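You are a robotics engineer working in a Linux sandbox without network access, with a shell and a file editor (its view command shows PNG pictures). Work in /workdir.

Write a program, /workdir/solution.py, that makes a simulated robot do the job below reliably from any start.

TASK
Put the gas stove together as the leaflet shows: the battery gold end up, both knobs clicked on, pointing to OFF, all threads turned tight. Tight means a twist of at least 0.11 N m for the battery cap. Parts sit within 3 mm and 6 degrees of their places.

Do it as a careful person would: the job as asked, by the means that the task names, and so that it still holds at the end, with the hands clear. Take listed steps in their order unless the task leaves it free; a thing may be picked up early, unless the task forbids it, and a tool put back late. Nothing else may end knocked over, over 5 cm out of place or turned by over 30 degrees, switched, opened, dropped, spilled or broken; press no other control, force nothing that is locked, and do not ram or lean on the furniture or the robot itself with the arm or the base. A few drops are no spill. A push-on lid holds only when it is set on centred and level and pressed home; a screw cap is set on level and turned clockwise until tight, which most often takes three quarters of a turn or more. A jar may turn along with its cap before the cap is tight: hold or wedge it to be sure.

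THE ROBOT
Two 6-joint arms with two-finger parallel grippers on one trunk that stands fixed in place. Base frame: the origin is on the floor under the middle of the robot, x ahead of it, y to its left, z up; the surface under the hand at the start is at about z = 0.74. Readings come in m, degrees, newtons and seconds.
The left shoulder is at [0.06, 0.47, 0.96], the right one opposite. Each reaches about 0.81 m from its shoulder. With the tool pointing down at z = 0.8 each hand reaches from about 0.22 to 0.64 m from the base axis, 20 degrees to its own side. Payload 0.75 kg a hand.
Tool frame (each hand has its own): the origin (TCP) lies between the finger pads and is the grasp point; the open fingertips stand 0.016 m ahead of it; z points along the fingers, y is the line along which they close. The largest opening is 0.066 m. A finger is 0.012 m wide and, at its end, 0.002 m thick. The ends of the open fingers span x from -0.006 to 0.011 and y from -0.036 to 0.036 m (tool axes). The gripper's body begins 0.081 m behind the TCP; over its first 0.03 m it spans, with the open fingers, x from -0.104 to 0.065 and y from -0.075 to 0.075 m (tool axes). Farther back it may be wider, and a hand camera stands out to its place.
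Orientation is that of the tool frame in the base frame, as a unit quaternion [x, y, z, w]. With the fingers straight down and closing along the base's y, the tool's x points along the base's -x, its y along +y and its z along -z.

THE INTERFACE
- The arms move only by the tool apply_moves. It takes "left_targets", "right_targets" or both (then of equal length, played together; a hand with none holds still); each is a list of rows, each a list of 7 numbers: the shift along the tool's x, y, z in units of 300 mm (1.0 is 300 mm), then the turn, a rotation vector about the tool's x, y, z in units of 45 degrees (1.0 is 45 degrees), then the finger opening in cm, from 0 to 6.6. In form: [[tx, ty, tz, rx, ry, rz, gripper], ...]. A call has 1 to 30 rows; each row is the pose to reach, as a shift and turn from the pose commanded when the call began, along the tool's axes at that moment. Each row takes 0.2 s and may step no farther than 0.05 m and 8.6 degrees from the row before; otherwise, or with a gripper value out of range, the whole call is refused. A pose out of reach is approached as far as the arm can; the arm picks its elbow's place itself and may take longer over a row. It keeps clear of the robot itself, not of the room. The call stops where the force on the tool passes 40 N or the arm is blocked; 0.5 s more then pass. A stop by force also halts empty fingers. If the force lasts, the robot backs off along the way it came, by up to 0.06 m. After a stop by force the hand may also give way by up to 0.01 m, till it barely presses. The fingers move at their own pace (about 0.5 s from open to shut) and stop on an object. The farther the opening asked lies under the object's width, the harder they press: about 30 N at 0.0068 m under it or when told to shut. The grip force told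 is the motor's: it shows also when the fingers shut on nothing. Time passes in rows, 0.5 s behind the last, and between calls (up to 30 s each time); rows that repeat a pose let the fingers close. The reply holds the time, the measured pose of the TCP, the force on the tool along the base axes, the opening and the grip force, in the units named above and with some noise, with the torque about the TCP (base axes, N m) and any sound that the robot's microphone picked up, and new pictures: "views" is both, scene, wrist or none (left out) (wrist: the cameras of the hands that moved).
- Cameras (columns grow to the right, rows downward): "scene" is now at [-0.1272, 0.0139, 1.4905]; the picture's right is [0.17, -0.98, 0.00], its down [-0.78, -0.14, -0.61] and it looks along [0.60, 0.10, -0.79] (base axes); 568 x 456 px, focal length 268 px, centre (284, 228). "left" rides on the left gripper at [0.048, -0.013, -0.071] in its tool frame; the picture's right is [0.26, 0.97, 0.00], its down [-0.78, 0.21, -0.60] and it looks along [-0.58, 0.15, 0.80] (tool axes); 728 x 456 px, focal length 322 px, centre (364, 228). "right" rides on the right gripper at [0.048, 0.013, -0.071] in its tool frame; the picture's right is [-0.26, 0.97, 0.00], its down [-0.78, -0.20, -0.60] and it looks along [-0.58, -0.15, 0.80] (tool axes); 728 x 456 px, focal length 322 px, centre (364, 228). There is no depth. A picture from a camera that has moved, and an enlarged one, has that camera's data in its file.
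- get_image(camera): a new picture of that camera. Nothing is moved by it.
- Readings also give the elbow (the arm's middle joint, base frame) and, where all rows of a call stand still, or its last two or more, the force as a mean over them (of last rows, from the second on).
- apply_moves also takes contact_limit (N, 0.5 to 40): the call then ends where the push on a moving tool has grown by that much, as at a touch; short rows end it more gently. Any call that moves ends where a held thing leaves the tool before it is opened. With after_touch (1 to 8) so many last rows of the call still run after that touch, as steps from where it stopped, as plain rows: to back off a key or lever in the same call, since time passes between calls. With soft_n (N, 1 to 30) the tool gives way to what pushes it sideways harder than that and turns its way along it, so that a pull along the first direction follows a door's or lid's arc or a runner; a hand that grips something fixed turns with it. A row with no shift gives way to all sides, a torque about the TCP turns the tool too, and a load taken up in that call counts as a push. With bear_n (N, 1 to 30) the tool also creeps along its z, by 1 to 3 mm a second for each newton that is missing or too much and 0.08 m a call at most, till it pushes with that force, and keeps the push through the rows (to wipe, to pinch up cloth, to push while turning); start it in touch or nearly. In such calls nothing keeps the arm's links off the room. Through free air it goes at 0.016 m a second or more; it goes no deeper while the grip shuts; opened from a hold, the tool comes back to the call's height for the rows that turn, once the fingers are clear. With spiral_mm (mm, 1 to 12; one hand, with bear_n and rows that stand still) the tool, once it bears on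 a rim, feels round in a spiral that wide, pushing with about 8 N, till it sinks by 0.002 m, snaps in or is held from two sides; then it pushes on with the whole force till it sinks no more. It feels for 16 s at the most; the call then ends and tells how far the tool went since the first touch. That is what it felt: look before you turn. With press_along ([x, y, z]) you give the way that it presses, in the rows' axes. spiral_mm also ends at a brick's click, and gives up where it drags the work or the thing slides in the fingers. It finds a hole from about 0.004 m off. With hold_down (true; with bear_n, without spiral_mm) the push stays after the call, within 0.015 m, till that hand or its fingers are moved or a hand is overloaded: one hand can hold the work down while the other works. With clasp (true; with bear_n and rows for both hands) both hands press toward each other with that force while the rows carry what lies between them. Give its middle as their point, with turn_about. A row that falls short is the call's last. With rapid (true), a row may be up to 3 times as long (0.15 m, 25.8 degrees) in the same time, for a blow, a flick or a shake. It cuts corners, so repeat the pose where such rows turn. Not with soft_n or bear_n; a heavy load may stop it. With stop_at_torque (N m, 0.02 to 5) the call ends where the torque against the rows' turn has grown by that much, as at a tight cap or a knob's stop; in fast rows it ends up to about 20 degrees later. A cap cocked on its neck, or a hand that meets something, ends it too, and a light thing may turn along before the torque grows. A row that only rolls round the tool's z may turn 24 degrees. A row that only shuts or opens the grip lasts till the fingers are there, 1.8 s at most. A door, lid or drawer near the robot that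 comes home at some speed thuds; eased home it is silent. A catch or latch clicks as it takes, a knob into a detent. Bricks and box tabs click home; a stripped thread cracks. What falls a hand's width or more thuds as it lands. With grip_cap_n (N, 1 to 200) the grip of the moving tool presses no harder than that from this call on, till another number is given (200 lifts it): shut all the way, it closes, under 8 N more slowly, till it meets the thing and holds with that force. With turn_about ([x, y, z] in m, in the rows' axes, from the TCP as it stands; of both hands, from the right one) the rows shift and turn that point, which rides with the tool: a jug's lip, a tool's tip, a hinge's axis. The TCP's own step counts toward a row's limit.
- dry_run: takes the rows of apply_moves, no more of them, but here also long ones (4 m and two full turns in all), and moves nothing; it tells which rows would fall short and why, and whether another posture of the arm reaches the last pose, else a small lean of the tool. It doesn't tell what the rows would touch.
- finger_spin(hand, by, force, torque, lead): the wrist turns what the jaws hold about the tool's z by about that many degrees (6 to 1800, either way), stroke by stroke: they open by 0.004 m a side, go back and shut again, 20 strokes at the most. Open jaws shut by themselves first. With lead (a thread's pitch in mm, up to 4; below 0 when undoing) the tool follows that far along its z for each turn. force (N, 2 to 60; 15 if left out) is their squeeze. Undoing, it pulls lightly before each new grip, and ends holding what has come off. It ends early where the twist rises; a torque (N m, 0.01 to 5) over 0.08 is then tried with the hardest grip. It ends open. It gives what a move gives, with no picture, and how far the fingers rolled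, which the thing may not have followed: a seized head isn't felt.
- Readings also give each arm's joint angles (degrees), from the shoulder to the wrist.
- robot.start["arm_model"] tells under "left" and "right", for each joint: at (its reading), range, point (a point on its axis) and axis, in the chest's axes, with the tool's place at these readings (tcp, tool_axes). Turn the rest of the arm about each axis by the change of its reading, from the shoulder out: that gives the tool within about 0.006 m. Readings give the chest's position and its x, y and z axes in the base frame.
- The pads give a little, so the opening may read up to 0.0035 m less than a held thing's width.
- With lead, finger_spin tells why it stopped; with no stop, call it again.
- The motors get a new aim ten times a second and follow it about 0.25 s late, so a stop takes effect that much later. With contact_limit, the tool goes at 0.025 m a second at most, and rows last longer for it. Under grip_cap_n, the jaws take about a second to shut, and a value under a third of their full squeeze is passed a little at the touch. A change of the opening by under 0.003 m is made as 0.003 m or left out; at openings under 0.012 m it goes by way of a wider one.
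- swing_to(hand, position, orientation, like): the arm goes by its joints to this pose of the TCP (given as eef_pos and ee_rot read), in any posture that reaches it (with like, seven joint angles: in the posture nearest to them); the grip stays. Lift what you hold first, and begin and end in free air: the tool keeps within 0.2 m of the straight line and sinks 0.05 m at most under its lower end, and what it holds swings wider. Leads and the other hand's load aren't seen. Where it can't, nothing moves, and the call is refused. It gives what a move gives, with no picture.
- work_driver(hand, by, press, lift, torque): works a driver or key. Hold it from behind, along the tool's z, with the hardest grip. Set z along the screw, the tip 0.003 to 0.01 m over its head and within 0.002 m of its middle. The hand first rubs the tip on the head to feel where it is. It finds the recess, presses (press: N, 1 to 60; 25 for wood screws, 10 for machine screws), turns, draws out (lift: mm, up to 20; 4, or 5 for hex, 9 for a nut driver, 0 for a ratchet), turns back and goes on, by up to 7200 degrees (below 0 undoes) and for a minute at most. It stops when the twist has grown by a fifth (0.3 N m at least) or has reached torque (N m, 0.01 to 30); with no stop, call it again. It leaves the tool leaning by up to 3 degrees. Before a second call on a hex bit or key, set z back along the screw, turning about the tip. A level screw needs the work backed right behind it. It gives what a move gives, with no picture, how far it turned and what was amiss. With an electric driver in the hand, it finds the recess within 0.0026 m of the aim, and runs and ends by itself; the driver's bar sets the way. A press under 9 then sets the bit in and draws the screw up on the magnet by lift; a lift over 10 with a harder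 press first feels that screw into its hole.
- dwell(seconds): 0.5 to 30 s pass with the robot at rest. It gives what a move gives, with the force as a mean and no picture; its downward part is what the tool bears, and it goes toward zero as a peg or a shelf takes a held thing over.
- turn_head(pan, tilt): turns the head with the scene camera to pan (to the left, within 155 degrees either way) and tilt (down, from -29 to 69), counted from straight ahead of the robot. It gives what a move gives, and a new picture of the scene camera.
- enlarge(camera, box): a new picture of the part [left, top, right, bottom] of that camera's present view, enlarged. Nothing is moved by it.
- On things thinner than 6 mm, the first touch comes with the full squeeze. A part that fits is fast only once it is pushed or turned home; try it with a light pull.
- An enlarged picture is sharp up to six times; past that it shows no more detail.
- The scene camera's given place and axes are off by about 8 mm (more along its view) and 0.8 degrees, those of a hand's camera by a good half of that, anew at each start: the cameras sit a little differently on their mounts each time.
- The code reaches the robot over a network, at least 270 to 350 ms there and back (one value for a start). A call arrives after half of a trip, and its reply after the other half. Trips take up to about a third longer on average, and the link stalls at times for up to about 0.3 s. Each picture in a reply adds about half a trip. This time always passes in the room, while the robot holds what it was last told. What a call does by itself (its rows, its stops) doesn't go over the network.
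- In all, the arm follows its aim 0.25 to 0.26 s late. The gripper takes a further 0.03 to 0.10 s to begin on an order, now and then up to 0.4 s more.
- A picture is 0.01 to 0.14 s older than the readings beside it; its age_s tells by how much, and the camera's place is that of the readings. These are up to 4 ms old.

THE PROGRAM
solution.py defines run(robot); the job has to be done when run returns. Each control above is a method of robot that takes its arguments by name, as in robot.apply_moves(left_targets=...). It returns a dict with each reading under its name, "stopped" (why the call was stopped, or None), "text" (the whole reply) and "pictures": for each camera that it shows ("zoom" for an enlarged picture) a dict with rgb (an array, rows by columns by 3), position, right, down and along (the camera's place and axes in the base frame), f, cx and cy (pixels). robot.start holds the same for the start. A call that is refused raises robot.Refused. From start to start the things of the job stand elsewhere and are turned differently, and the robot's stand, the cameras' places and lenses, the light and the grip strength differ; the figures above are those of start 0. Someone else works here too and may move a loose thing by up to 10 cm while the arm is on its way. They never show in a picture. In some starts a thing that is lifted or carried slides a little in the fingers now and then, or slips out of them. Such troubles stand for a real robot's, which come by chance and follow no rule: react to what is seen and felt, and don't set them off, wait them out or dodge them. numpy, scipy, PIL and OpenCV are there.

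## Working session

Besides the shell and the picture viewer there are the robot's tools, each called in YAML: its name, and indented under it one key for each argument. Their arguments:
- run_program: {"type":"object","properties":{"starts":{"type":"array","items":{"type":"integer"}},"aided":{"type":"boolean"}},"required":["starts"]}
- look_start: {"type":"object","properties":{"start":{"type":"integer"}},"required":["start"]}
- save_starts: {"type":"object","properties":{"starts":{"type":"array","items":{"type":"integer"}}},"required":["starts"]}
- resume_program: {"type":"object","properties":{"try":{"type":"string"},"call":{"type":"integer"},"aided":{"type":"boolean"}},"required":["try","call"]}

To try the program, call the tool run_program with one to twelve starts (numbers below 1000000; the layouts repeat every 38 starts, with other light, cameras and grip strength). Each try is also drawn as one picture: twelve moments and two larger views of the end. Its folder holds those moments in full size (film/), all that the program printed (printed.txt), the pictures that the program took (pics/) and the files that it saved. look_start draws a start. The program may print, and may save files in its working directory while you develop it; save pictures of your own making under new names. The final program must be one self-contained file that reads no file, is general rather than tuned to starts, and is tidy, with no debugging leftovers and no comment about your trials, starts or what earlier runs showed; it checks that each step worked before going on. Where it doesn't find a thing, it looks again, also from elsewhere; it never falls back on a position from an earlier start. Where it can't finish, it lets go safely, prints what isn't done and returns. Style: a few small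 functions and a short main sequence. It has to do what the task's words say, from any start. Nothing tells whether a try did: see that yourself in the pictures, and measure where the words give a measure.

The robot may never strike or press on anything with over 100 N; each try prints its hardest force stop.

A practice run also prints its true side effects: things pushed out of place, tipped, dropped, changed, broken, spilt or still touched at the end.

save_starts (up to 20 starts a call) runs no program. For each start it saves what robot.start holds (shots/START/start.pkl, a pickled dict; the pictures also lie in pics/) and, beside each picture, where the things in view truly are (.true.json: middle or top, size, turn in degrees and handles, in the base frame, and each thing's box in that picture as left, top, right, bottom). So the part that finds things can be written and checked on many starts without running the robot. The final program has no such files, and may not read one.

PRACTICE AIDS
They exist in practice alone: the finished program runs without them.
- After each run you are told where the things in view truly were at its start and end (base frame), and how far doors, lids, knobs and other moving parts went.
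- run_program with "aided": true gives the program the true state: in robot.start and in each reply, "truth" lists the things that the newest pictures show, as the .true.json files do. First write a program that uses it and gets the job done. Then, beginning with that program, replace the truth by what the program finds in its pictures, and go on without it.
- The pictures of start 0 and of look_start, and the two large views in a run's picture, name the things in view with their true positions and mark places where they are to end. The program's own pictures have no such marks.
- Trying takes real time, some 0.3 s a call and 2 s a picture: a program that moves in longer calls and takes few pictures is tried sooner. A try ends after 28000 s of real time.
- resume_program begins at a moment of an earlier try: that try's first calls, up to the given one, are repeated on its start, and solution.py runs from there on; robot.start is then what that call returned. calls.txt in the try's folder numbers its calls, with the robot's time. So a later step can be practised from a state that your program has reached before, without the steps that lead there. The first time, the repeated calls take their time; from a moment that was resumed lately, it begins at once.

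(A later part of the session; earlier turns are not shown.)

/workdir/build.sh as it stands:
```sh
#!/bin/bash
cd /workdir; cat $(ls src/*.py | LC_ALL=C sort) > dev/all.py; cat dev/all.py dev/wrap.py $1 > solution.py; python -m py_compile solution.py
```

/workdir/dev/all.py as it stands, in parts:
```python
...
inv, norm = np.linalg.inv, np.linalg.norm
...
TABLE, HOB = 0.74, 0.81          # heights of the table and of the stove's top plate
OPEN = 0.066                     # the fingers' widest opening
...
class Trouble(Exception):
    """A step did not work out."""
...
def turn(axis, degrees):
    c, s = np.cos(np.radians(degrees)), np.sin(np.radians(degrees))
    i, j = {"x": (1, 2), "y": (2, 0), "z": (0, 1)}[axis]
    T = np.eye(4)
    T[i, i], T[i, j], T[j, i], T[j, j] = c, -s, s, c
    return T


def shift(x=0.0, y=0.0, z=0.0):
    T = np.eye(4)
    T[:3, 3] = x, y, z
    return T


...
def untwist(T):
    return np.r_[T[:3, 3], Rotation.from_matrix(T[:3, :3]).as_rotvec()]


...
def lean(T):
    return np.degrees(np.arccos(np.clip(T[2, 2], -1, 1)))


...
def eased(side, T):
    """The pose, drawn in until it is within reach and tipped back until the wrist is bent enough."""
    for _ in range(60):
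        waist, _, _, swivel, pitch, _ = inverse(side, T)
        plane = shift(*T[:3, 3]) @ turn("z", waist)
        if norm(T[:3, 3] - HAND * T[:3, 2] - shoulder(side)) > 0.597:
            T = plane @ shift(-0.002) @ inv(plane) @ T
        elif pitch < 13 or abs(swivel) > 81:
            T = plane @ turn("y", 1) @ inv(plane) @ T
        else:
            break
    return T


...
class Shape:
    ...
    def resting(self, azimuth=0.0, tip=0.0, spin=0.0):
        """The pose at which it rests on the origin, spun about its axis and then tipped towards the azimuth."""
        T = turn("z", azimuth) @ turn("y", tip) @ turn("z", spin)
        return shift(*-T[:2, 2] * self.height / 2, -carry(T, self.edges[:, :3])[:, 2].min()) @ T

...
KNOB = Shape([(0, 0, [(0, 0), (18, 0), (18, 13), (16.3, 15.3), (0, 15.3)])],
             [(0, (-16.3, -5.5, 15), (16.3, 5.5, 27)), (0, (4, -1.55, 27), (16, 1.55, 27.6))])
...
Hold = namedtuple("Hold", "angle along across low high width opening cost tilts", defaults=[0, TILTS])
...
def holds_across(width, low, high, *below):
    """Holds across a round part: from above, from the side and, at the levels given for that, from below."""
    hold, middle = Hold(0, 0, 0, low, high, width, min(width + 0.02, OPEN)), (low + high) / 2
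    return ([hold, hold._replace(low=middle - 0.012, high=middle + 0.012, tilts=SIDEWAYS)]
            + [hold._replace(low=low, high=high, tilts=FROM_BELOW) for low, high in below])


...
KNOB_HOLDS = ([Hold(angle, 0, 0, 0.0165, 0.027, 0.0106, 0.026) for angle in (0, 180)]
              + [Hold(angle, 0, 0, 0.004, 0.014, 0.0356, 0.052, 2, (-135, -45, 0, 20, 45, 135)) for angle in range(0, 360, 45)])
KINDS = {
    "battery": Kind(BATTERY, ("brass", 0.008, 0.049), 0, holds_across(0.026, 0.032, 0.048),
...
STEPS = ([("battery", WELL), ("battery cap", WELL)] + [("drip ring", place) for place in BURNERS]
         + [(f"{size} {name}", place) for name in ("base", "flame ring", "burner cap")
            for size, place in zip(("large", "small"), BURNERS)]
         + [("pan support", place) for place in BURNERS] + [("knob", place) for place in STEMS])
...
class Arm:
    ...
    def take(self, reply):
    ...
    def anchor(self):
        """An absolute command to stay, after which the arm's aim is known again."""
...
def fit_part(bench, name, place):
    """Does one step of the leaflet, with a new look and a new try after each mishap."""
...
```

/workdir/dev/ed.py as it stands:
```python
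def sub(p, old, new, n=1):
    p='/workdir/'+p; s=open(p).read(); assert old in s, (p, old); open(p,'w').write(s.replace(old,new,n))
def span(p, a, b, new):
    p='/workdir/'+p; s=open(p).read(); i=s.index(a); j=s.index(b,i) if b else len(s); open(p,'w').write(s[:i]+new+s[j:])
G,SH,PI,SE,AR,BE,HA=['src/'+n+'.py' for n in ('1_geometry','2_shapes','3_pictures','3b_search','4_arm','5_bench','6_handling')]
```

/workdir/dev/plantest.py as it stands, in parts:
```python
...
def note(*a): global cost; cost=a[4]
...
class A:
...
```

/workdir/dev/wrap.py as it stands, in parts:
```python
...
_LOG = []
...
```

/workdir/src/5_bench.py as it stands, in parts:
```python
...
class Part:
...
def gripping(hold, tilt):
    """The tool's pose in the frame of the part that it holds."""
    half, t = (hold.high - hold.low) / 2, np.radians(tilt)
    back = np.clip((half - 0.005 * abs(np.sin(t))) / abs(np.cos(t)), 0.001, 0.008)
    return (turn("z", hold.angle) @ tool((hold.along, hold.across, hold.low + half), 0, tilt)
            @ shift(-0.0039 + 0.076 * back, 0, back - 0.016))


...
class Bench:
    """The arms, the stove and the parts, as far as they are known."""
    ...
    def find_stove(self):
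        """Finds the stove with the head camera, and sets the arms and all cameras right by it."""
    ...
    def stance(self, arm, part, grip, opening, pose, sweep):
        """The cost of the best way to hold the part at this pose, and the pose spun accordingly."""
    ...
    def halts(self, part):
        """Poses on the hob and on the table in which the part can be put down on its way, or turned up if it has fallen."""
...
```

```bash
cd /workdir && export OMP_NUM_THREADS=1 && cat > /tmp/e.py <<'E'
exec(open('/workdir/dev/ed.py').read())
sub(G,'''        elif pitch < 13 or abs(swivel) > 81:
            T = plane @ turn("y", 1) @ inv(plane) @ T''','''        elif not 13 < pitch < 122 or abs(swivel) > 81:
            T = plane @ turn("y", 1 if pitch < 122 else -1) @ inv(plane) @ T''')
sub(G,'and tipped back until the wrist is bent enough.','and tipped until the wrist is bent neither too little nor too much.')
E
python /tmp/e.py; ./build.sh; cat > /tmp/t.py <<'E'
import sys; sys.argv=['x']
exec(open('/workdir/dev/plantest.py').read())
b=Bench.__new__(Bench); b.arms=[A('left'),A('right')]; b.parts=[]; b.failures=[]; b.stove=shift(.465,.1,HOB)
for pos in ((.28,.19,TABLE),(.4,.1,HOB),(.4,.45,TABLE)):
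  for tip in (90,129):
    out=[]
    for az in range(0,360,60):
        p=Part('knob',shift(*pos)@KNOB.resting(az,tip,20)); b.parts=[p]
        c=[(b.stance(a,p,gripping(h,t),h.opening,p.pose,0)[0],a.side[0],h.angle,t) for a in b.arms for h in p.kind.holds for t in h.tilts]
        out.append('%.0f %s%d/%d'%min(c) if min(c)[0]<99 else '-')
    print(pos,tip,out)
print(len(b.halts(p)))
p.pose=shift(.4,.1,HOB)@KNOB.resting(0,90,20); H=b.halts(p); print(len(H),[round(lean(h)) for h in H[:14]])
E
python /tmp/t.py
```

```text
(0.28, 0.19, 0.74) 90 ['-', '-', '-', '-', '-', '-']
(0.28, 0.19, 0.74) 129 ['0 l0/135', '-', '0 l135/-135', '4 l315/135', '2 l180/-135', '3 l0/135']
(0.4, 0.1, 0.81) 90 ['3 l0/135', '2 l0/60', '3 l0/60', '3 l0/60', '1 l0/60', '2 r0/60']
(0.4, 0.1, 0.81) 129 ['0 l0/135', '0 l135/-135', '0 l135/-135', '0 l180/-135', '1 l0/135', '0 l0/135']
(0.4, 0.45, 0.74) 90 ['3 l0/52', '1 l0/60', '2 l0/60', '-', '5 l315/135', '4 l315/135']
(0.4, 0.45, 0.74) 129 ['0 l0/135', '0 l0/135', '0 l135/-135', '0 l180/-135', '0 l180/-135', '0 l315/135']
348
348 [0, 0, 0, 0, 0, 0, 90, 90, 90, 90, 90, 90, 0, 0]
```

```bash
cd /workdir && export OMP_NUM_THREADS=1 && cat > /tmp/e.py <<'E'
exec(open('/workdir/dev/ed.py').read())
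span(SH,'              + [Hold(angle, 0, 0, 0.004, 0.014, 0.0356','KINDS = {','''              + [hold._replace(angle=angle, cost=2, tilts=tilts) for angle in range(0, 360, 45) for hold, tilts in
                 zip(holds_across(0.0356, 0.004, 0.014, (0.002, 0.012)), ((-45, 0, 20, 45), (-90, 90), (-135, 135)))])
''')
E
python /tmp/e.py; ./build.sh; (TIP=90 python dev/plantest.py 0 8 & TIP=129 python dev/plantest.py 0 6 | sed 's/^/over /'; wait) | cut -c1-420
cat > dev/mode_drop.py <<'E'

def print(*a): pass
def _truth(name):
    tr = [t for t in _LOG[-1][2].get('truth', []) if t['name'].split()[-1] == name.split()[-1] and t['name'].split()[0] in (name.split()[0], 'igniter', 'stove')]
    return [(np.array(t['centre']) * 1e3, t['tilt'], t['yaw']) for t in tr]
_glide, _state = Bench.glide, dict(left=0)
def _dropping(self, arm, goal, part=None):
    if part is None or not _state['left']: return _glide(self, arm, goal, part)
    _state['left'] -= 1
    def send(aims, **kw):
        del arm.send
        k = _rng.randint(len(aims) // 4, len(aims)); first = max(k - 20, 0)
        if first: arm.send(aims[:first])
        rows = []
        for j, aim in enumerate((aims + aims[-1:] * 3)[first:k + 3], first):
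            s = untwist(inv(arm.aim) @ aim)
            rows.append([*map(float, s[:3] / 0.3), *map(float, np.degrees(s[3:]) / 45), 100 * (arm.grip if j < k - 1 else min(arm.grip + .025, OPEN))])
        arm.take(self.robot.apply_moves(**{arm.side + "_targets": rows}))
        arm.anchor(); arm.take(self.robot.dwell(seconds=1.5)); self.robot.get_image(camera="scene")
        note('DROP', part.name, k, len(aims), aims[k][:3, 3] * 1e3, _truth(part.name))
        raise Trouble('dropped')
    arm.send = send
    _glide(self, arm, goal, part)
Bench.glide = _dropping
def _run(robot):
    global _rng
    _rng = np.random.RandomState(int(abs(robot.start['left_eef_pos'][0] * 1e7 + robot.start['right_eef_pos'][1] * 1e4)) + SEED)
    bench = Bench(robot); bench.find_stove()
    bad = []
    for name, place in STEPS:
        if place in bad and name != 'pan support': continue
        _state['left'] = _rng.rand() < 0.85
        try: fit_part(bench, name, place); note('FITTED', name)
        except Trouble as t:
            note('FAILED', name, t, _truth(name)); bad.append(place)
            bench.missing = lambda gone=name, m=bench.missing: [n for n in m() if n != gone]
SEED = 1
E
./build.sh dev/mode_drop.py
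```

```text
0 l90(11)l52(6) l-90(9)l45(3) l0(0) r10(0) r105(8)l-45(4) l-90(8)l38(4) r120(8)l-30(4) l45(4) r-90(7)l-45(4) l52(3) l10(11)R r20(1) l90(18)Rl-45(8) l90(12)Rl60(7) 71
8 l90(10)l52(6) r-90(8)r45(4) l0(0) r0(0) r105(8)l45(3) l45(3) r-120(9)l-30(4) l90(7)l45(3) l-90(7)l-45(3) l-90(8)l45(3) l30(2) r10(1) XXXX knob XXXX knob 59
over 0 l20(2) l135(9)l45(3) l0(0) r10(0) r-135(9)l-45(4) l-120(8)l38(4) r-120(8)l-30(4) l105(7)l45(3) r105(8)l-45(4) l-135(9)l45(4) l10(11)R r20(1) l135(21)l90(13)l45(5) l-135(28)l-90(17)l-45(9) 83
over 6 l52(7) r-135(11)r52(5) l10(1) r10(1) r120(8)l-45(4) l-120(9)r-45(5) r120(9)l-30(4) l135(9)r-45(4) r-120(9)l-45(5) l120(9)r-45(4) l38(3) r30(2) l-90(17)l-45(8)l10(1) r135(18)r52(11)r10(1) 71
```

run_program:
  starts: [0,4,6,8]
  aided: true

```text
start 0: the program ran to its end; ended at 13 s after 12 calls; force stops 0; side effects: none; picture: runs/015_start0/film.png
truly, at the start (base frame, m): drip ring middle [0.429, -0.276, 0.748], turned 104.0 degrees; large burner base middle [0.228, -0.258, 0.752], turned 91.0 degrees; large flame ring middle [0.506, -0.423, 0.749], turned -97.0 degrees; large burner cap middle [0.299, -0.307, 0.748], turned 85.0 degrees; pan support middle [0.663, -0.337, 0.772], turned -168.0 degrees; drip ring middle [0.492, 0.488, 0.748], turned -159.0 degrees; small burner base middle [0.252, 0.455, 0.752], turned 163.0 degrees; small flame ring middle [0.306, 0.579, 0.749], turned -170.0 degrees; small burner cap middle [0.352, 0.404, 0.748], turned -57.0 degrees; pan support middle [0.735, 0.396, 0.772], turned -114.0 degrees; igniter battery middle [0.264, 0.379, 0.765], turned 71.0 degrees; stove knob middle [0.291, 0.193, 0.754], turned -68.0 degrees; stove knob middle [0.256, 0.079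, 0.754], turned 26.0 degrees; battery cap middle [0.253, -0.047, 0.752], turned 34.0 degrees; gas stove middle [0.465, 0.089, 0.785], turned -90.0 degrees
truly, at the end (base frame, m): drip ring middle [0.429, -0.276, 0.748], turned 104.0 degrees; large burner base middle [0.228, -0.258, 0.752], turned 91.0 degrees; large flame ring middle [0.506, -0.423, 0.749], turned -97.0 degrees; large burner cap middle [0.299, -0.307, 0.748], turned 85.0 degrees; pan support middle [0.663, -0.337, 0.772], turned -168.0 degrees; drip ring middle [0.492, 0.488, 0.748], turned -159.0 degrees; small burner base middle [0.252, 0.455, 0.752], turned 163.0 degrees; small flame ring middle [0.306, 0.579, 0.749], turned -170.0 degrees; small burner cap middle [0.352, 0.404, 0.748], turned -57.0 degrees; pan support middle [0.735, 0.396, 0.772], turned -114.0 degrees; igniter battery middle [0.264, 0.379, 0.765], turned 71.0 degrees; stove knob middle [0.291, 0.193, 0.754], turned -68.0 degrees; stove knob middle [0.256, 0.079, 0.754], turned 26.0 degrees; battery cap middle [0.253, -0.047, 0.752], turned 34.0 degrees; gas stove middle [0.465, 0.089, 0.785], turned -90.0 degrees

start 4: the program ran to its end; ended at 15 s after 12 calls; force stops 0; side effects: none; picture: runs/015_start4/film.png
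truly, at the start (base frame, m): drip ring middle [0.445, -0.328, 0.748], turned -101.0 degrees; large burner base middle [0.428, -0.5, 0.752], turned -99.0 degrees; large flame ring middle [0.287, -0.32, 0.749], turned 120.0 degrees; large burner cap middle [0.328, -0.087, 0.748], turned 60.0 degrees; pan support middle [0.656, -0.378, 0.772], turned 5.0 degrees; drip ring middle [0.473, 0.444, 0.748], turned -123.0 degrees; small burner base middle [0.324, 0.378, 0.752], turned 12.0 degrees; small flame ring middle [0.297, 0.487, 0.749], turned 7.0 degrees; small burner cap middle [0.328, 0.194, 0.748], turned 15.0 degrees; pan support middle [0.71, 0.41, 0.772], turned 96.0 degrees; igniter battery middle [0.276, 0.144, 0.765], turned 104.0 degrees; stove knob middle [0.301, 0.001, 0.754], turned 123.0 degrees; stove knob middle [0.328, 0.098, 0.754], turned -100.0 degrees; battery cap middle [0.29, -0.188, 0.752], turned 23.0 degrees; gas stove middle [0.515, 0.039, 0.785], turned -90.0 degrees
truly, at the end (base frame, m): drip ring middle [0.445, -0.328, 0.748], turned -101.0 degrees; large burner base middle [0.428, -0.5, 0.752], turned -99.0 degrees; large flame ring middle [0.287, -0.32, 0.749], turned 120.0 degrees; large burner cap middle [0.328, -0.087, 0.748], turned 60.0 degrees; pan support middle [0.656, -0.378, 0.772], turned 5.0 degrees; drip ring middle [0.473, 0.444, 0.748], turned -123.0 degrees; small burner base middle [0.324, 0.378, 0.752], turned 12.0 degrees; small flame ring middle [0.297, 0.487, 0.749], turned 7.0 degrees; small burner cap middle [0.328, 0.194, 0.748], turned 15.0 degrees; pan support middle [0.71, 0.41, 0.772], turned 96.0 degrees; igniter battery middle [0.276, 0.144, 0.765], turned 104.0 degrees; stove knob middle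 [0.301, 0.001, 0.754], turned 123.0 degrees; stove knob middle [0.328, 0.098, 0.754], turned -100.0 degrees; battery cap middle [0.29, -0.188, 0.752], turned 23.0 degrees; gas stove middle [0.515, 0.039, 0.785], turned -90.0 degrees

start 6: the program ran to its end; ended at 14 s after 9 calls; force stops 0; side effects: none; picture: runs/015_start6/film.png
truly, at the start (base frame, m): drip ring middle [0.485, -0.479, 0.748], turned -79.0 degrees; large burner base middle [0.375, -0.332, 0.752], turned 83.0 degrees; large flame ring middle [0.341, -0.51, 0.749], turned 176.0 degrees; large burner cap middle [0.468, -0.314, 0.748], turned 96.0 degrees; pan support middle [0.723, -0.428, 0.772], turned 4.0 degrees; drip ring middle [0.46, 0.479, 0.748], turned 1.0 degrees; small burner base middle [0.593, 0.31, 0.752], turned -10.0 degrees; small flame ring middle [0.602, 0.502, 0.749], turned 160.0 degrees; small burner cap middle [0.396, 0.344, 0.748], turned 179.0 degrees; pan support middle [0.771, 0.444, 0.772], turned -81.0 degrees; igniter battery middle [0.389, 0.154, 0.765], turned -57.0 degrees; stove knob middle [0.371, 0.01, 0.754], turned 176.0 degrees; stove knob middle [0.325, -0.083, 0.754], turned 159.0 degrees; battery cap middle [0.378, -0.217, 0.752], turned 94.0 degrees; gas stove middle [0.565, -0.011, 0.785], turned -90.0 degrees
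truly, at the end (base frame, m): drip ring middle [0.485, -0.479, 0.748], turned -79.0 degrees; large burner base middle [0.375, -0.332, 0.752], turned 83.0 degrees; large flame ring middle [0.341, -0.51, 0.749], turned 176.0 degrees; large burner cap middle [0.468, -0.314, 0.748], turned 96.0 degrees; pan support middle [0.723, -0.428, 0.772], turned 4.0 degrees; drip ring middle [0.46, 0.479, 0.748], turned 1.0 degrees; small burner base middle [0.593, 0.31, 0.752], turned -10.0 degrees; small flame ring middle [0.602, 0.502, 0.749], turned 160.0 degrees; small burner cap middle [0.396, 0.344, 0.748], turned 179.0 degrees; pan support middle [0.771, 0.444, 0.772], turned -81.0 degrees; igniter battery middle [0.389, 0.154, 0.765], turned -57.0 degrees; stove knob middle [0.371, 0.01, 0.754], turned 176.0 degrees; stove knob middle [0.325, -0.083, 0.754], turned 159.0 degrees; battery cap middle [0.378, -0.217, 0.752], turned 94.0 degrees; gas stove middle [0.565, -0.011, 0.785], turned -90.0 degrees

start 8: the program ran to its end; ended at 12 s after 9 calls; force stops 0; side effects: none; picture: runs/015_start8/film.png
truly, at the start (base frame, m): drip ring middle [0.372, -0.476, 0.748], turned -104.0 degrees; large burner base middle [0.27, -0.177, 0.752], turned -103.0 degrees; large flame ring middle [0.305, -0.314, 0.749], turned 173.0 degrees; large burner cap middle [0.267, -0.064, 0.748], turned 91.0 degrees; pan support middle [0.668, -0.391, 0.772], turned -5.0 degrees; drip ring middle [0.495, 0.504, 0.748], turned 155.0 degrees; small burner base middle [0.374, 0.358, 0.752], turned 19.0 degrees; small flame ring middle [0.264, 0.454, 0.749], turned 172.0 degrees; small burner cap middle [0.246, 0.113, 0.748], turned -141.0 degrees; pan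 support middle [0.765, 0.39, 0.772], turned -131.0 degrees; igniter battery middle [0.258, 0.178, 0.765], turned -94.0 degrees; stove knob middle [0.218, 0.023, 0.754], turned -95.0 degrees; stove knob middle [0.286, 0.034, 0.754], turned 84.0 degrees; battery cap middle [0.497, -0.34, 0.752], turned -151.0 degrees; gas stove middle [0.465, 0.039, 0.785], turned -90.0 degrees
truly, at the end (base frame, m): drip ring middle [0.372, -0.476, 0.748], turned -104.0 degrees; large burner base middle [0.27, -0.177, 0.752], turned -103.0 degrees; large flame ring middle [0.305, -0.314, 0.749], turned 173.0 degrees; large burner cap middle [0.267, -0.064, 0.748], turned 91.0 degrees; pan support middle [0.668, -0.391, 0.772], turned -5.0 degrees; drip ring middle [0.495, 0.504, 0.748], turned 155.0 degrees; small burner base middle [0.374, 0.358, 0.752], turned 19.0 degrees; small flame ring middle [0.264, 0.454, 0.749], turned 172.0 degrees; small burner cap middle [0.246, 0.113, 0.748], turned -141.0 degrees; pan support middle [0.765, 0.39, 0.772], turned -131.0 degrees; igniter battery middle [0.258, 0.178, 0.765], turned -94.0 degrees; stove knob middle [0.218, 0.023, 0.754], turned -95.0 degrees; stove knob middle [0.286, 0.034, 0.754], turned 84.0 degrees; battery cap middle [0.497, -0.34, 0.752], turned -151.0 degrees; gas stove middle [0.465, 0.039, 0.785], turned -90.0 degrees
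```

```bash
cd /workdir && ls && ls runs | tail -20 && wc -l src/*.py && cat build.sh && cat dev/wrap.py && cat dev/mode_drop.py
```

```text
__pycache__
build.sh
dev
pics
runs
shots
solution.py
src
src_bak1
src_bak2
src_bak3
src_bak4
start0
012_start86
012_start87
012_start88
012_start89
012_start90
012_start91
013_start1
013_start2
013_start3
013_start5
014_start0
014_start4
014_start6
014_start7
014_start8
014_start9
015_start0
015_start4
015_start6
015_start8
  163 src/1_geometry.py
  203 src/2_shapes.py
  203 src/3_pictures.py
   78 src/3b_search.py
  147 src/4_arm.py
  292 src/5_bench.py
  271 src/6_handling.py
 1357 total
#!/bin/bash
cd /workdir; cat $(ls src/*.py | LC_ALL=C sort) > dev/all.py; cat dev/all.py dev/wrap.py $1 > solution.py; python -m py_compile solution.py


# ---- development wrapper
import pickle as _pickle, traceback as _tb, time as _time, zlib as _zlib
_LOG = []
_NOTES = open('notes.txt', 'w')
class _Rec:
    def __init__(s, r): s._r = r; s.start = r.start; s.Refused = r.Refused; s._add('start', {}, r.start)
    def _add(s, name, kw, rep):
        d = {k: v for k, v in rep.items() if k != 'pictures'}
        d['pictures'] = {k: {**{a: b for a, b in p.items() if a != 'rgb'}, 'crc': _zlib.crc32(np.ascontiguousarray(p['rgb']).tobytes())} for k, p in (rep.get('pictures') or {}).items()}
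        _LOG.append((name, kw, d))
    def __getattr__(s, name):
        def call(**kw):
            rep = getattr(s._r, name)(**kw); s._add(name, kw, rep); return rep
        return call
def note(*a):
    np.set_printoptions(suppress=True, linewidth=200, precision=2)
    print('[%d]' % (len(_LOG) - 1), *[round(float(x), 4 if abs(x) < .1 else 2) if isinstance(x, float) else x for x in a], file=_NOTES, flush=True)
_run = run
def run(robot):
    try: _run(_Rec(robot))
    except Exception: print(_tb.format_exc())
    finally: _pickle.dump(_LOG, open('log.pkl', 'wb'))
_SHOWN = []
def show(view, shape, T, floor=-1.0):
    _SHOWN.append((len(_LOG) - 1, view.pixel(carry(T, shape.outline(carry(inv(T), view.pose[:3, 3]), floor)[:, :3])).astype('f4')))
    _pickle.dump(_SHOWN, open('shown.pkl', 'wb'))

def heard(reply):
    return [l for l in reply['text'].split('\n') if 'heard' in l]
def head_check(bench, kind, seat):
    name = [n for n in KINDS if KINDS[n] is kind][0]
    tr = [t for t in _LOG[-1][2].get('truth', []) if t['name'].split()[-1] == name.split()[-1] and t['name'].split()[0] in (name.split()[0], 'igniter', 'stove')]
    c = [t for t in bench.robot.start.get('truth', []) if t['name'] == 'gas stove']
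    if tr and c:
        place = np.array([c[0]['centre'][0], c[0]['centre'][1] + .011, HOB]) + (inv(bench.stove) @ seat)[:3, 3] + [0, 0, kind.shape.height / 2]
        t = min(tr, key=lambda t: norm(t['centre'] - place))
        note('  TRUE', (t['centre'] - place) * 1e3, t['tilt'], t['yaw'])
_KEPT = []
def keep(view, name, spots, seat):
    _KEPT.append(dict(call=len(_LOG) - 1, name=name, spots=spots.astype('f4'), seat=seat, pose=view.pose, clear=cv2.imencode('.png', view.clear)[1], truth=_LOG[-1][2].get('truth')))
    _pickle.dump(_KEPT, open('kept.pkl', 'wb'))

def print(*a): pass
def _truth(name):
    tr = [t for t in _LOG[-1][2].get('truth', []) if t['name'].split()[-1] == name.split()[-1] and t['name'].split()[0] in (name.split()[0], 'igniter', 'stove')]
    return [(np.array(t['centre']) * 1e3, t['tilt'], t['yaw']) for t in tr]
_glide, _state = Bench.glide, dict(left=0)
def _dropping(self, arm, goal, part=None):
    if part is None or not _state['left']: return _glide(self, arm, goal, part)
    _state['left'] -= 1
    def send(aims, **kw):
        del arm.send
        k = _rng.randint(len(aims) // 4, len(aims)); first = max(k - 20, 0)
        if first: arm.send(aims[:first])
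        rows = []
        for j, aim in enumerate((aims + aims[-1:] * 3)[first:k + 3], first):
            s = untwist(inv(arm.aim) @ aim)
            rows.append([*map(float, s[:3] / 0.3), *map(float, np.degrees(s[3:]) / 45), 100 * (arm.grip if j < k - 1 else min(arm.grip + .025, OPEN))])
        arm.take(self.robot.apply_moves(**{arm.side + "_targets": rows}))
        arm.anchor(); arm.take(self.robot.dwell(seconds=1.5)); self.robot.get_image(camera="scene")
        note('DROP', part.name, k, len(aims), aims[k][:3, 3] * 1e3, _truth(part.name))
        raise Trouble('dropped')
    arm.send = send
    _glide(self, arm, goal, part)
Bench.glide = _dropping
def _run(robot):
    global _rng
    _rng = np.random.RandomState(int(abs(robot.start['left_eef_pos'][0] * 1e7 + robot.start['right_eef_pos'][1] * 1e4)) + SEED)
    bench = Bench(robot); bench.find_stove()
    bad = []
    for name, place in STEPS:
        if place in bad and name != 'pan support': continue
        _state['left'] = _rng.rand() < 0.85
        try: fit_part(bench, name, place); note('FITTED', name)
        except Trouble as t:
            note('FAILED', name, t, _truth(name)); bad.append(place)
            bench.missing = lambda gone=name, m=bench.missing: [n for n in m() if n != gone]
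SEED = 1
```

```bash
cd /workdir && cat src/1_geometry.py src/2_shapes.py
```

```text
"""Puts the gas stove together in the order of its leaflet."""
import itertools
from collections import namedtuple

import cv2
import numpy as np
from scipy.ndimage import grey_closing, maximum_filter1d
from scipy.optimize import least_squares
from scipy.spatial.transform import Rotation

inv, norm = np.linalg.inv, np.linalg.norm
SIDE = {"left": 1, "right": -1}
TABLE, HOB = 0.74, 0.81          # heights of the table and of the stove's top plate
OPEN = 0.066                     # the fingers' widest opening
PITCH, TIGHT = 0.002, 0.25       # the battery cap's thread, and the twist read (with friction) when it is tight
ZOOM = 3                         # enlargement of the head camera's view of the table


class Trouble(Exception):
    """A step did not work out."""


# ---------------------------------------------------------------- poses (4 x 4 matrices; metres and degrees)

def turn(axis, degrees):
    c, s = np.cos(np.radians(degrees)), np.sin(np.radians(degrees))
    i, j = {"x": (1, 2), "y": (2, 0), "z": (0, 1)}[axis]
    T = np.eye(4)
    T[i, i], T[i, j], T[j, i], T[j, j] = c, -s, s, c
    return T


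def shift(x=0.0, y=0.0, z=0.0):
    T = np.eye(4)
    T[:3, 3] = x, y, z
    return T


def twist(v):
    T = shift(*v[:3])
    T[:3, :3] = Rotation.from_rotvec(v[3:]).as_matrix()
    return T


def untwist(T):
    return np.r_[T[:3, 3], Rotation.from_matrix(T[:3, :3]).as_rotvec()]


def carry(T, points):
    return np.asarray(points) @ T[:3, :3].T + T[:3, 3]


def carry_all(poses, points):
    poses = np.asarray(poses)
    return points @ poses[:, :3, :3].transpose(0, 2, 1) + poses[:, None, :3, 3]


def wrap(degrees, period=360):
    return (degrees + period / 2) % period - period / 2


def heading(T):
    return np.degrees(np.arctan2(T[1, 0] - T[0, 1], T[0, 0] + T[1, 1]))


def lean(T):
    return np.degrees(np.arccos(np.clip(T[2, 2], -1, 1)))


def upright(T):
    return shift(*T[:3, 3]) @ turn("z", heading(T))


def steadied(T):
    """A measured pose, set upright unless it clearly leans."""
    return T if lean(T) > 3 else upright(T)


def apart(A, B):
    return norm(A[:2, 3] - B[:2, 3])


def tool(point, azimuth=0.0, tilt=0.0):
    """Fingers down, tipped forward by tilt towards the azimuth, closing level."""
    return shift(*point) @ turn("z", azimuth) @ turn("y", 180 - tilt)


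def between(A, B, step, angle):
    """Poses on the straight way from A to B, at most step and angle apart."""
    spin = untwist(inv(A) @ B)[3:]
    n = int(max(norm(B[:3, 3] - A[:3, 3]) / step, np.degrees(norm(spin)) / angle)) + 1
    return [shift(*(B[:3, 3] - A[:3, 3]) * k / n) @ A @ twist(np.r_[0, 0, 0, spin * k / n])
            for k in range(1, n + 1)]


def grid(*axes):
    return np.array(list(itertools.product(*axes)), float)


# ---------------------------------------------------------------- kinematics

UPPER, FORE, HAND = (0.05955, 0.0, 0.3), 0.3, 0.1997


def shoulder(side):
    return np.array([0.06, 0.47 * SIDE[side], 0.96])


def bearing(side, point):
    way = np.asarray(point)[:2] - shoulder(side)[:2]
    return np.degrees(np.arctan2(way[1], way[0]))


def facing(T):
    """The azimuth of a tool pose."""
    return np.degrees(np.arctan2(-T[0, 1], T[1, 1]))


def roll(side, T):
    """How far the tool is turned away from the arm's own direction."""
    return wrap(facing(T) - bearing(side, T[:3, 3]))


def forward(side, q):
    return (shift(*shoulder(side)) @ turn("z", q[0]) @ turn("y", q[1]) @ shift(*UPPER) @ turn("y", q[2])
            @ shift(z=FORE) @ turn("z", q[3]) @ turn("y", q[4]) @ turn("z", q[5]) @ shift(z=HAND))


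def inverse(side, T):
    """Joint angles (elbow up) for a tool pose; the arm is stretched if the pose is too far."""
    w = T[:3, 3] - HAND * T[:3, 2] - shoulder(side)
    upper, crook = norm(UPPER), np.arctan2(UPPER[0], UPPER[2])
    bend = np.arccos(np.clip((w @ w - upper ** 2 - FORE ** 2) / (2 * upper * FORE), -1, 0.965))
    lift = np.arctan2(norm(w[:2]), w[2]) - np.arctan2(FORE * np.sin(bend), upper + FORE * np.cos(bend))
    q = np.degrees([np.arctan2(w[1], w[0]), lift - crook, bend + crook])
    R = (turn("z", q[0]) @ turn("y", q[1] + q[2])).T @ T
    wrist = np.arctan2(R[1, 2], R[0, 2]), np.arccos(np.clip(R[2, 2], -1, 1)), np.arctan2(R[2, 1], -R[2, 0])
    return np.r_[q, np.degrees(wrist)]


def strain(side, T):
    """How hard the pose is on the arm: 0 if it is easy, infinite if it is out of reach or the wrist would flip."""
    reach = norm(T[:3, 3] - HAND * T[:3, 2] - shoulder(side))
    _, lift, _, swivel, pitch, spin = inverse(side, T)
    if reach > 0.596 or lift > 68 or abs(swivel) > 80 or not 14 < pitch < 120 or abs(spin) > 165:
        return np.inf
    return 40 * max(reach - 0.56, 0) + max(25 - pitch, 0) / 10


def eased(side, T):
    """The pose, drawn in until it is within reach and tipped until the wrist is bent neither too little nor too much."""
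    for _ in range(60):
        waist, _, _, swivel, pitch, _ = inverse(side, T)
        plane = shift(*T[:3, 3]) @ turn("z", waist)
        if norm(T[:3, 3] - HAND * T[:3, 2] - shoulder(side)) > 0.597:
            T = plane @ shift(-0.002) @ inv(plane) @ T
        elif not 13 < pitch < 122 or abs(swivel) > 81:
            T = plane @ turn("y", 1 if pitch < 122 else -1) @ inv(plane) @ T
        else:
            break
    return T


# ---------------------------------------------------------------- shapes

def circle(x, y, z, r, n=24, sign=0):
    """Edge samples: point, tangent, and 1 if the outside is known to be the brighter side."""
    a = (np.arange(n) + 0.5) * 2 * np.pi / n
    c, s, o = np.cos(a), np.sin(a), np.ones(n)
    return np.stack([x + r * c, y + r * s, z * o, -s, c, 0 * o, sign * o], 1)


def line(a, b, n):
    a, b = np.array(a, float), np.array(b, float)
    points = a + (b - a) * (np.arange(n)[:, None] + 0.5) / n
    return np.hstack([points, np.tile([*(b - a) / norm(b - a), 0], (n, 1))])


def moved(T, edges):
    return np.hstack([carry(T, edges[:, :3]), edges[:, 3:6] @ T[:3, :3].T, edges[:, 6:]])


class Shape:
    """A solid made of turned profiles (x, y, [(r, z), ...]) and boxes (heading, low corner, high corner), in mm."""

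    def __init__(self, profiles, boxes=()):
        self.profiles = [(np.array([x, y]) / 1000, np.array(corners) / 1000) for x, y, corners in profiles]
        self.boxes = [(turn("z", angle), np.array(low) / 1000, np.array(high) / 1000) for angle, low, high in boxes]
        self.sections, edges = [], []
        for centre, corners in self.profiles:
            section = cv2.fillPoly(np.zeros((400, 400), np.uint8), [np.int32(corners * 4000 + 0.5)], 1)
            self.sections.append(cv2.erode(section, np.ones((3, 3))))
            edges += [circle(*centre, z, r, int(8 + 1200 * r)) for r, z in corners if r > 0]
        for frame, low, high in self.boxes:
            for a in itertools.product(*zip(low, high)):
                for k in np.flatnonzero((a == low) & (high - low > 0.007)):
                    ends = carry(frame, [a, np.where(np.arange(3) == k, high, a)])
                    edges.append(line(*ends, int(400 * (high - low)[k]) + 1))
        self.edges = np.vstack(edges)
        self.radius, self.height = norm(self.edges[:, :2], axis=1).max(), self.edges[:, 2].max()

    def holds(self, points):
        inside = np.zeros(points.shape[:-1], bool)
        for (centre, _), section in zip(self.profiles, self.sections):
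            r, z = norm(points[..., :2] - centre, axis=-1), points[..., 2]
            inside |= (section[tuple(np.clip(np.int32(np.array([z, r]) * 4000 + 0.5), 0, 399))] > 0) & (z > 0)
        for frame, low, high in self.boxes:
            local = points @ frame[:3, :3]
            inside |= ((local > low + 0.0003) & (local < high - 0.0003)).all(-1)
        return inside

    def outline(self, eye, floor=-1.0):
        """The edges that are seen from the eye; the last column marks those against the background."""
        edges = [self.edges]
        for centre, corners in self.profiles:
            way = eye[:2] - centre
            for (r, low), (above, high) in zip(corners, np.roll(corners, -1, 0)):
                for side in (1, -1) * int(r == above and high > low + 0.003):
                    a = np.arctan2(way[1], way[0]) + side * np.arccos(min(r / norm(way), 1))
                    x, y = centre + r * np.array([np.cos(a), np.sin(a)])
                    edges.append(line((x, y, low), (x, y, high), int(400 * (high - low)) + 1))
        edges = np.vstack(edges)
        edges = edges[edges[:, 2] >= floor]
        ray = (eye - edges[:, :3]) / norm(eye - edges[:, :3], axis=1, keepdims=True)
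        steps = np.geomspace(0.001, 1.6 * self.radius + self.height, 22)[:, None, None]
        seen = ~self.holds(edges[:, :3] + steps * ray).any(0)
        edges, ray = edges[seen], ray[seen]
        return np.column_stack([edges, ~self.holds(edges[:, :3] - steps * ray).any(0)])

    def resting(self, azimuth=0.0, tip=0.0, spin=0.0):
        """The pose at which it rests on the origin, spun about its axis and then tipped towards the azimuth."""
        T = turn("z", azimuth) @ turn("y", tip) @ turn("z", spin)
        return shift(*-T[:2, 2] * self.height / 2, -carry(T, self.edges[:, :3])[:, 2].min()) @ T

    def bounds(self, T):
        """The middle, the radius and the top of an upright cylinder round it at the pose T."""
        middle, up, half = T[:3, 3] + T[:3, 2] * self.height / 2, abs(T[2, 2]), self.height / 2
        out = np.sqrt(max(1 - up ** 2, 0))
        return middle, min(self.radius + out * half, np.hypot(self.radius, half)), middle[2] + up * half + out * self.radius


def turned(*corners):
    return Shape([(0, 0, corners)])


def base_shape(r, recess):
    return turned((10.6, 0), (r, 0), (r, 24), (recess + 1.5, 24), (recess, 22.3), (recess, 17.2), (10.6, 17))


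def flame_shape(r, spigot):
    return turned((12.5, 0), (spigot, 0), (spigot, 6.3), (r, 6.3), (r, 15.2), (r - 2, 17.5), (14, 17.5), (12.5, 16))


def cap_shape(r):
    return turned((0, 0), (11.9, 0), (11.9, 6.5), (r, 6.5), (r, 13.7), (r - 2, 16), (0, 16))


NECK_WALL = (13.5, 0), (16.45, 0), (16.45, 9), (15.45, 10), (14.2, 10), (13.5, 9.3)
NECK, LOADED_NECK = turned(*NECK_WALL), Shape([(0, 0, NECK_WALL), (0, 0, [(0, 0), (12.9, 0), (12.9, 18), (12, 19), (0, 19)])])
JET = turned((0, 0), (33, 0), (33, 2.3), (31, 4.2), (10, 4.2), (10, 18.2), (7.8, 20.3), (2.3, 20.3), (2.3, 10), (0, 10))
BASES = base_shape(28.8, 21.8), base_shape(23.4, 17.3)
FLAMES = flame_shape(36, 21.2), flame_shape(27.8, 16.7)
CAPS = cap_shape(21.8), cap_shape(17.2)
BATTERY = turned((0, 0), (12, 0), (12.9, 1), (12.9, 33), (12.9, 48), (12, 49), (3.3, 49), (3.3, 50), (0, 50))
LID = turned((0, 21), (17, 21), (17, 0), (20.25, 0), (20.25, 22.3), (18.8, 24), (0, 24))
DRIP = turned((34.2, 0.3), (66, 0.7), (66, 15.6), (63.2, 15.6), (63, 3), (34.2, 2.5))
KNOB = Shape([(0, 0, [(0, 0), (18, 0), (18, 13), (16.3, 15.3), (0, 15.3)])],
             [(0, (-16.3, -5.5, 15), (16.3, 5.5, 27)), (0, (4, -1.55, 27), (16, 1.55, 27.6))])
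SUPPORT = Shape([(0, 0, [(79.5, 17), (84.5, 17), (84.5, 23), (79.5, 23)])]
                + [(x, y, [(0, 0), (3, 0), (3, 17), (0, 17)]) for x, y in ((82, 0), (0, 82), (-82, 0), (0, -82))],
                [(a, (r, -2.5, low), (86.7, 2.5, high)) for a in (0, 90, 180, 270)
                 for r, low, high in ((77.3, 23, 52), (30.3, 52, 63.7))])

# Where and how the fingers take a part, in its own frame: the direction of the hand, the place along and across it,
# the lowest and highest level gripped, the width there, the opening to come with, how much worse than the best hold
# it is, and the tilts that the hand may have.
TILTS = (-45, -30, -15, 0, 10, 20, 30, 38, 45, 52, 60)
SIDEWAYS, FROM_BELOW = (-90, 75, 90, 105), (-135, -120, 120, 135, 150, 180)
Hold = namedtuple("Hold", "angle along across low high width opening cost tilts", defaults=[0, TILTS])
# paint: a colour and the radius and height at which it shows; period: the turn after which a part looks the same.
# Heights over the hob: where the part meets its seat, how far the hand lowers it, and where it sits in the end.
# onto: the shape that it goes onto, and that one's height over the hob.
Kind = namedtuple("Kind", "shape paint period holds entry rest seat onto", defaults=[0, 0, 0, None])


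def holds_across(width, low, high, *below):
    """Holds across a round part: from above, from the side and, at the levels given for that, from below."""
    hold, middle = Hold(0, 0, 0, low, high, width, min(width + 0.02, OPEN)), (low + high) / 2
    return ([hold, hold._replace(low=middle - 0.012, high=middle + 0.012, tilts=SIDEWAYS)]
            + [hold._replace(low=low, high=high, tilts=FROM_BELOW) for low, high in below])


DRIP_HOLDS = [Hold(0, 0, across, 0.0055, 0.016, 0.003, 0.023) for across in (0.0645, -0.0645)]
SUPPORT_HOLDS = ([Hold(0, along, 0, 0.051, 0.064, 0.005, 0.025, cost) for along, cost in ((-0.042, 0), (0.042, 0.5), (-0.07, 2))]
                 + [Hold(45, 0, across, 0.009, 0.023, 0.005, 0.025, 5) for across in (0.082, -0.082)])
FLAME_HOLDS = ([Hold(0, 0, across, 0.007, 0.017, 0.025, 0.036, 0, TILTS[1:7]) for across in (0.023, -0.023)]
               + [Hold(0, 0, 0, 0, 0.0055, 0.0424, 0.062, 0, FROM_BELOW)])
KNOB_HOLDS = ([Hold(angle, 0, 0, 0.0165, 0.027, 0.0106, 0.026) for angle in (0, 180)]
              + [hold._replace(angle=angle, cost=2, tilts=tilts) for angle in range(0, 360, 45) for hold, tilts in
                 zip(holds_across(0.0356, 0.004, 0.014, (0.002, 0.012)), ((-45, 0, 20, 45), (-90, 90), (-135, 135)))])
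KINDS = {
    "battery": Kind(BATTERY, ("brass", 0.008, 0.049), 0, holds_across(0.026, 0.032, 0.048),
                    0.012, -0.016, -0.03, (NECK, 0)),
    "battery cap": Kind(LID, ("red", 0.012, 0.024), 0, holds_across(0.041, 0.008, 0.022, (0, 0.014)),
                        0.014, 0.004, 0, (LOADED_NECK, 0)),
    "drip ring": Kind(DRIP, ("grey", 0.045, 0.003), 0, DRIP_HOLDS, 0.004, 0, 0, (JET, 0)),
    "large base": Kind(BASES[0], ("grey", 0.026, 0.024), 0, holds_across(0.0576, 0.01, 0.024, (0, 0.014)),
                       0.02, 0.004, 0.004, (JET, 0)),
    "small base": Kind(BASES[1], ("grey", 0.021, 0.024), 0, holds_across(0.0468, 0.01, 0.024, (0, 0.014)),
                       0.02, 0.004, 0.004, (JET, 0)),
    "large flame ring": Kind(FLAMES[0], ("brass", 0.024, 0.0175), 0, FLAME_HOLDS, 0.0278, 0.0212, 0.0212),
    "small flame ring": Kind(FLAMES[1], ("brass", 0.02, 0.0175), 0, holds_across(0.056, 0.005, 0.016, (0.0065, 0.0145)),
                             0.0278, 0.0212, 0.0212, (BASES[1], 0.004)),
    "large burner cap": Kind(CAPS[0], ("black", 0.012, 0.016), 0, holds_across(0.044, 0.0075, 0.015, (0.0065, 0.013)),
                             0.0387, 0.032, 0.032, (FLAMES[0], 0.0212)),
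    "small burner cap": Kind(CAPS[1], ("black", 0.01, 0.016), 0, holds_across(0.035, 0.0075, 0.015, (0.0065, 0.013)),
                             0.0387, 0.032, 0.032, (FLAMES[1], 0.0212)),
    "pan support": Kind(SUPPORT, ("black", 0.082, 0.021), 90, SUPPORT_HOLDS, 0, -0.007, -0.007),
    "knob": Kind(KNOB, ("black", 0.012, 0.015), 360, KNOB_HOLDS, 0.013, 0.0015, 0),
}

# The stove, from the middle of its top: x away from the robot, y to the left.
WELL, BURNERS, STEMS = (0.07, 0), [(0.025, 0.135), (0.025, -0.135)], [(-0.1002, 0.0617), (-0.1002, -0.0617)]
HOLES = np.array([(x + i, y + j, 0) for x, y in BURNERS for i, j in grid((0.058, -0.058), (0.058, -0.058))])
STOVE_EDGES = np.vstack([circle(*hole, 0.00433, 16, 1) for hole in HOLES]
                        + [circle(x + 0.021, y, 0, 0.0026, 8) for x, y in STEMS]
                        + [line((0.135, y, 0), (-0.135, y, 0), 24) for y in (0.25, -0.25)]
                        + [line((0.135, 0.25, 0), (0.135, -0.25, 0), 40)])
STOVE_EDGES = np.pad(STOVE_EDGES, ((0, 0), (0, 1)))
STEPS = ([("battery", WELL), ("battery cap", WELL)] + [("drip ring", place) for place in BURNERS]
         + [(f"{size} {name}", place) for name in ("base", "flame ring", "burner cap")
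            for size, place in zip(("large", "small"), BURNERS)]
         + [("pan support", place) for place in BURNERS] + [("knob", place) for place in STEMS])


def placed(shape, point, eye):
    """The outline of a shape that stands at the point."""
    return moved(shift(*point), shape.outline(eye - point))


def bare_hob(eye):
    return np.vstack([STOVE_EDGES] + [placed(shape, (*place, 0), eye) for shape, place in zip((NECK, JET, JET), (WELL, *BURNERS))])


def finger(width, side, backs):
    """Corners of a finger's cross sections at these distances behind its tip, in the tool's frame."""
    return np.array([(x, side * (width / 2 + y), 0.016 - back) for back in backs
                     for x in (-0.001 - 0.356 * back, 0.0088 + 0.204 * back) for y in (0, 0.0021 + 0.425 * back)])


def finger_edges(side):
    tip, base = finger(OPEN, side, [0]), finger(OPEN, side, [0.04])
    return np.vstack([line(tip[3], base[3], 20), line(tip[0], base[0] + [0, side * 0.0039, 0], 20),
                      line(tip[0], tip[2], 8)])


HAND_BODY = np.vstack([grid((-0.035, 0, 0.035), np.linspace(-0.075, 0.075, 7), [-0.081]),
                       grid((-0.104, -0.07, 0.065), (-0.025, 0, 0.025), [-0.081]),
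                       grid([0.062], (-0.025, 0, 0.025), [-0.062]),
                       grid((-0.1, 0.06), (-0.05, 0.05), (-0.13, -0.2))])


def hand_points(width):
    return np.vstack([HAND_BODY] + [finger(width, side, np.arange(0.007, 0.08, 0.014)) for side in (1, -1)])
```

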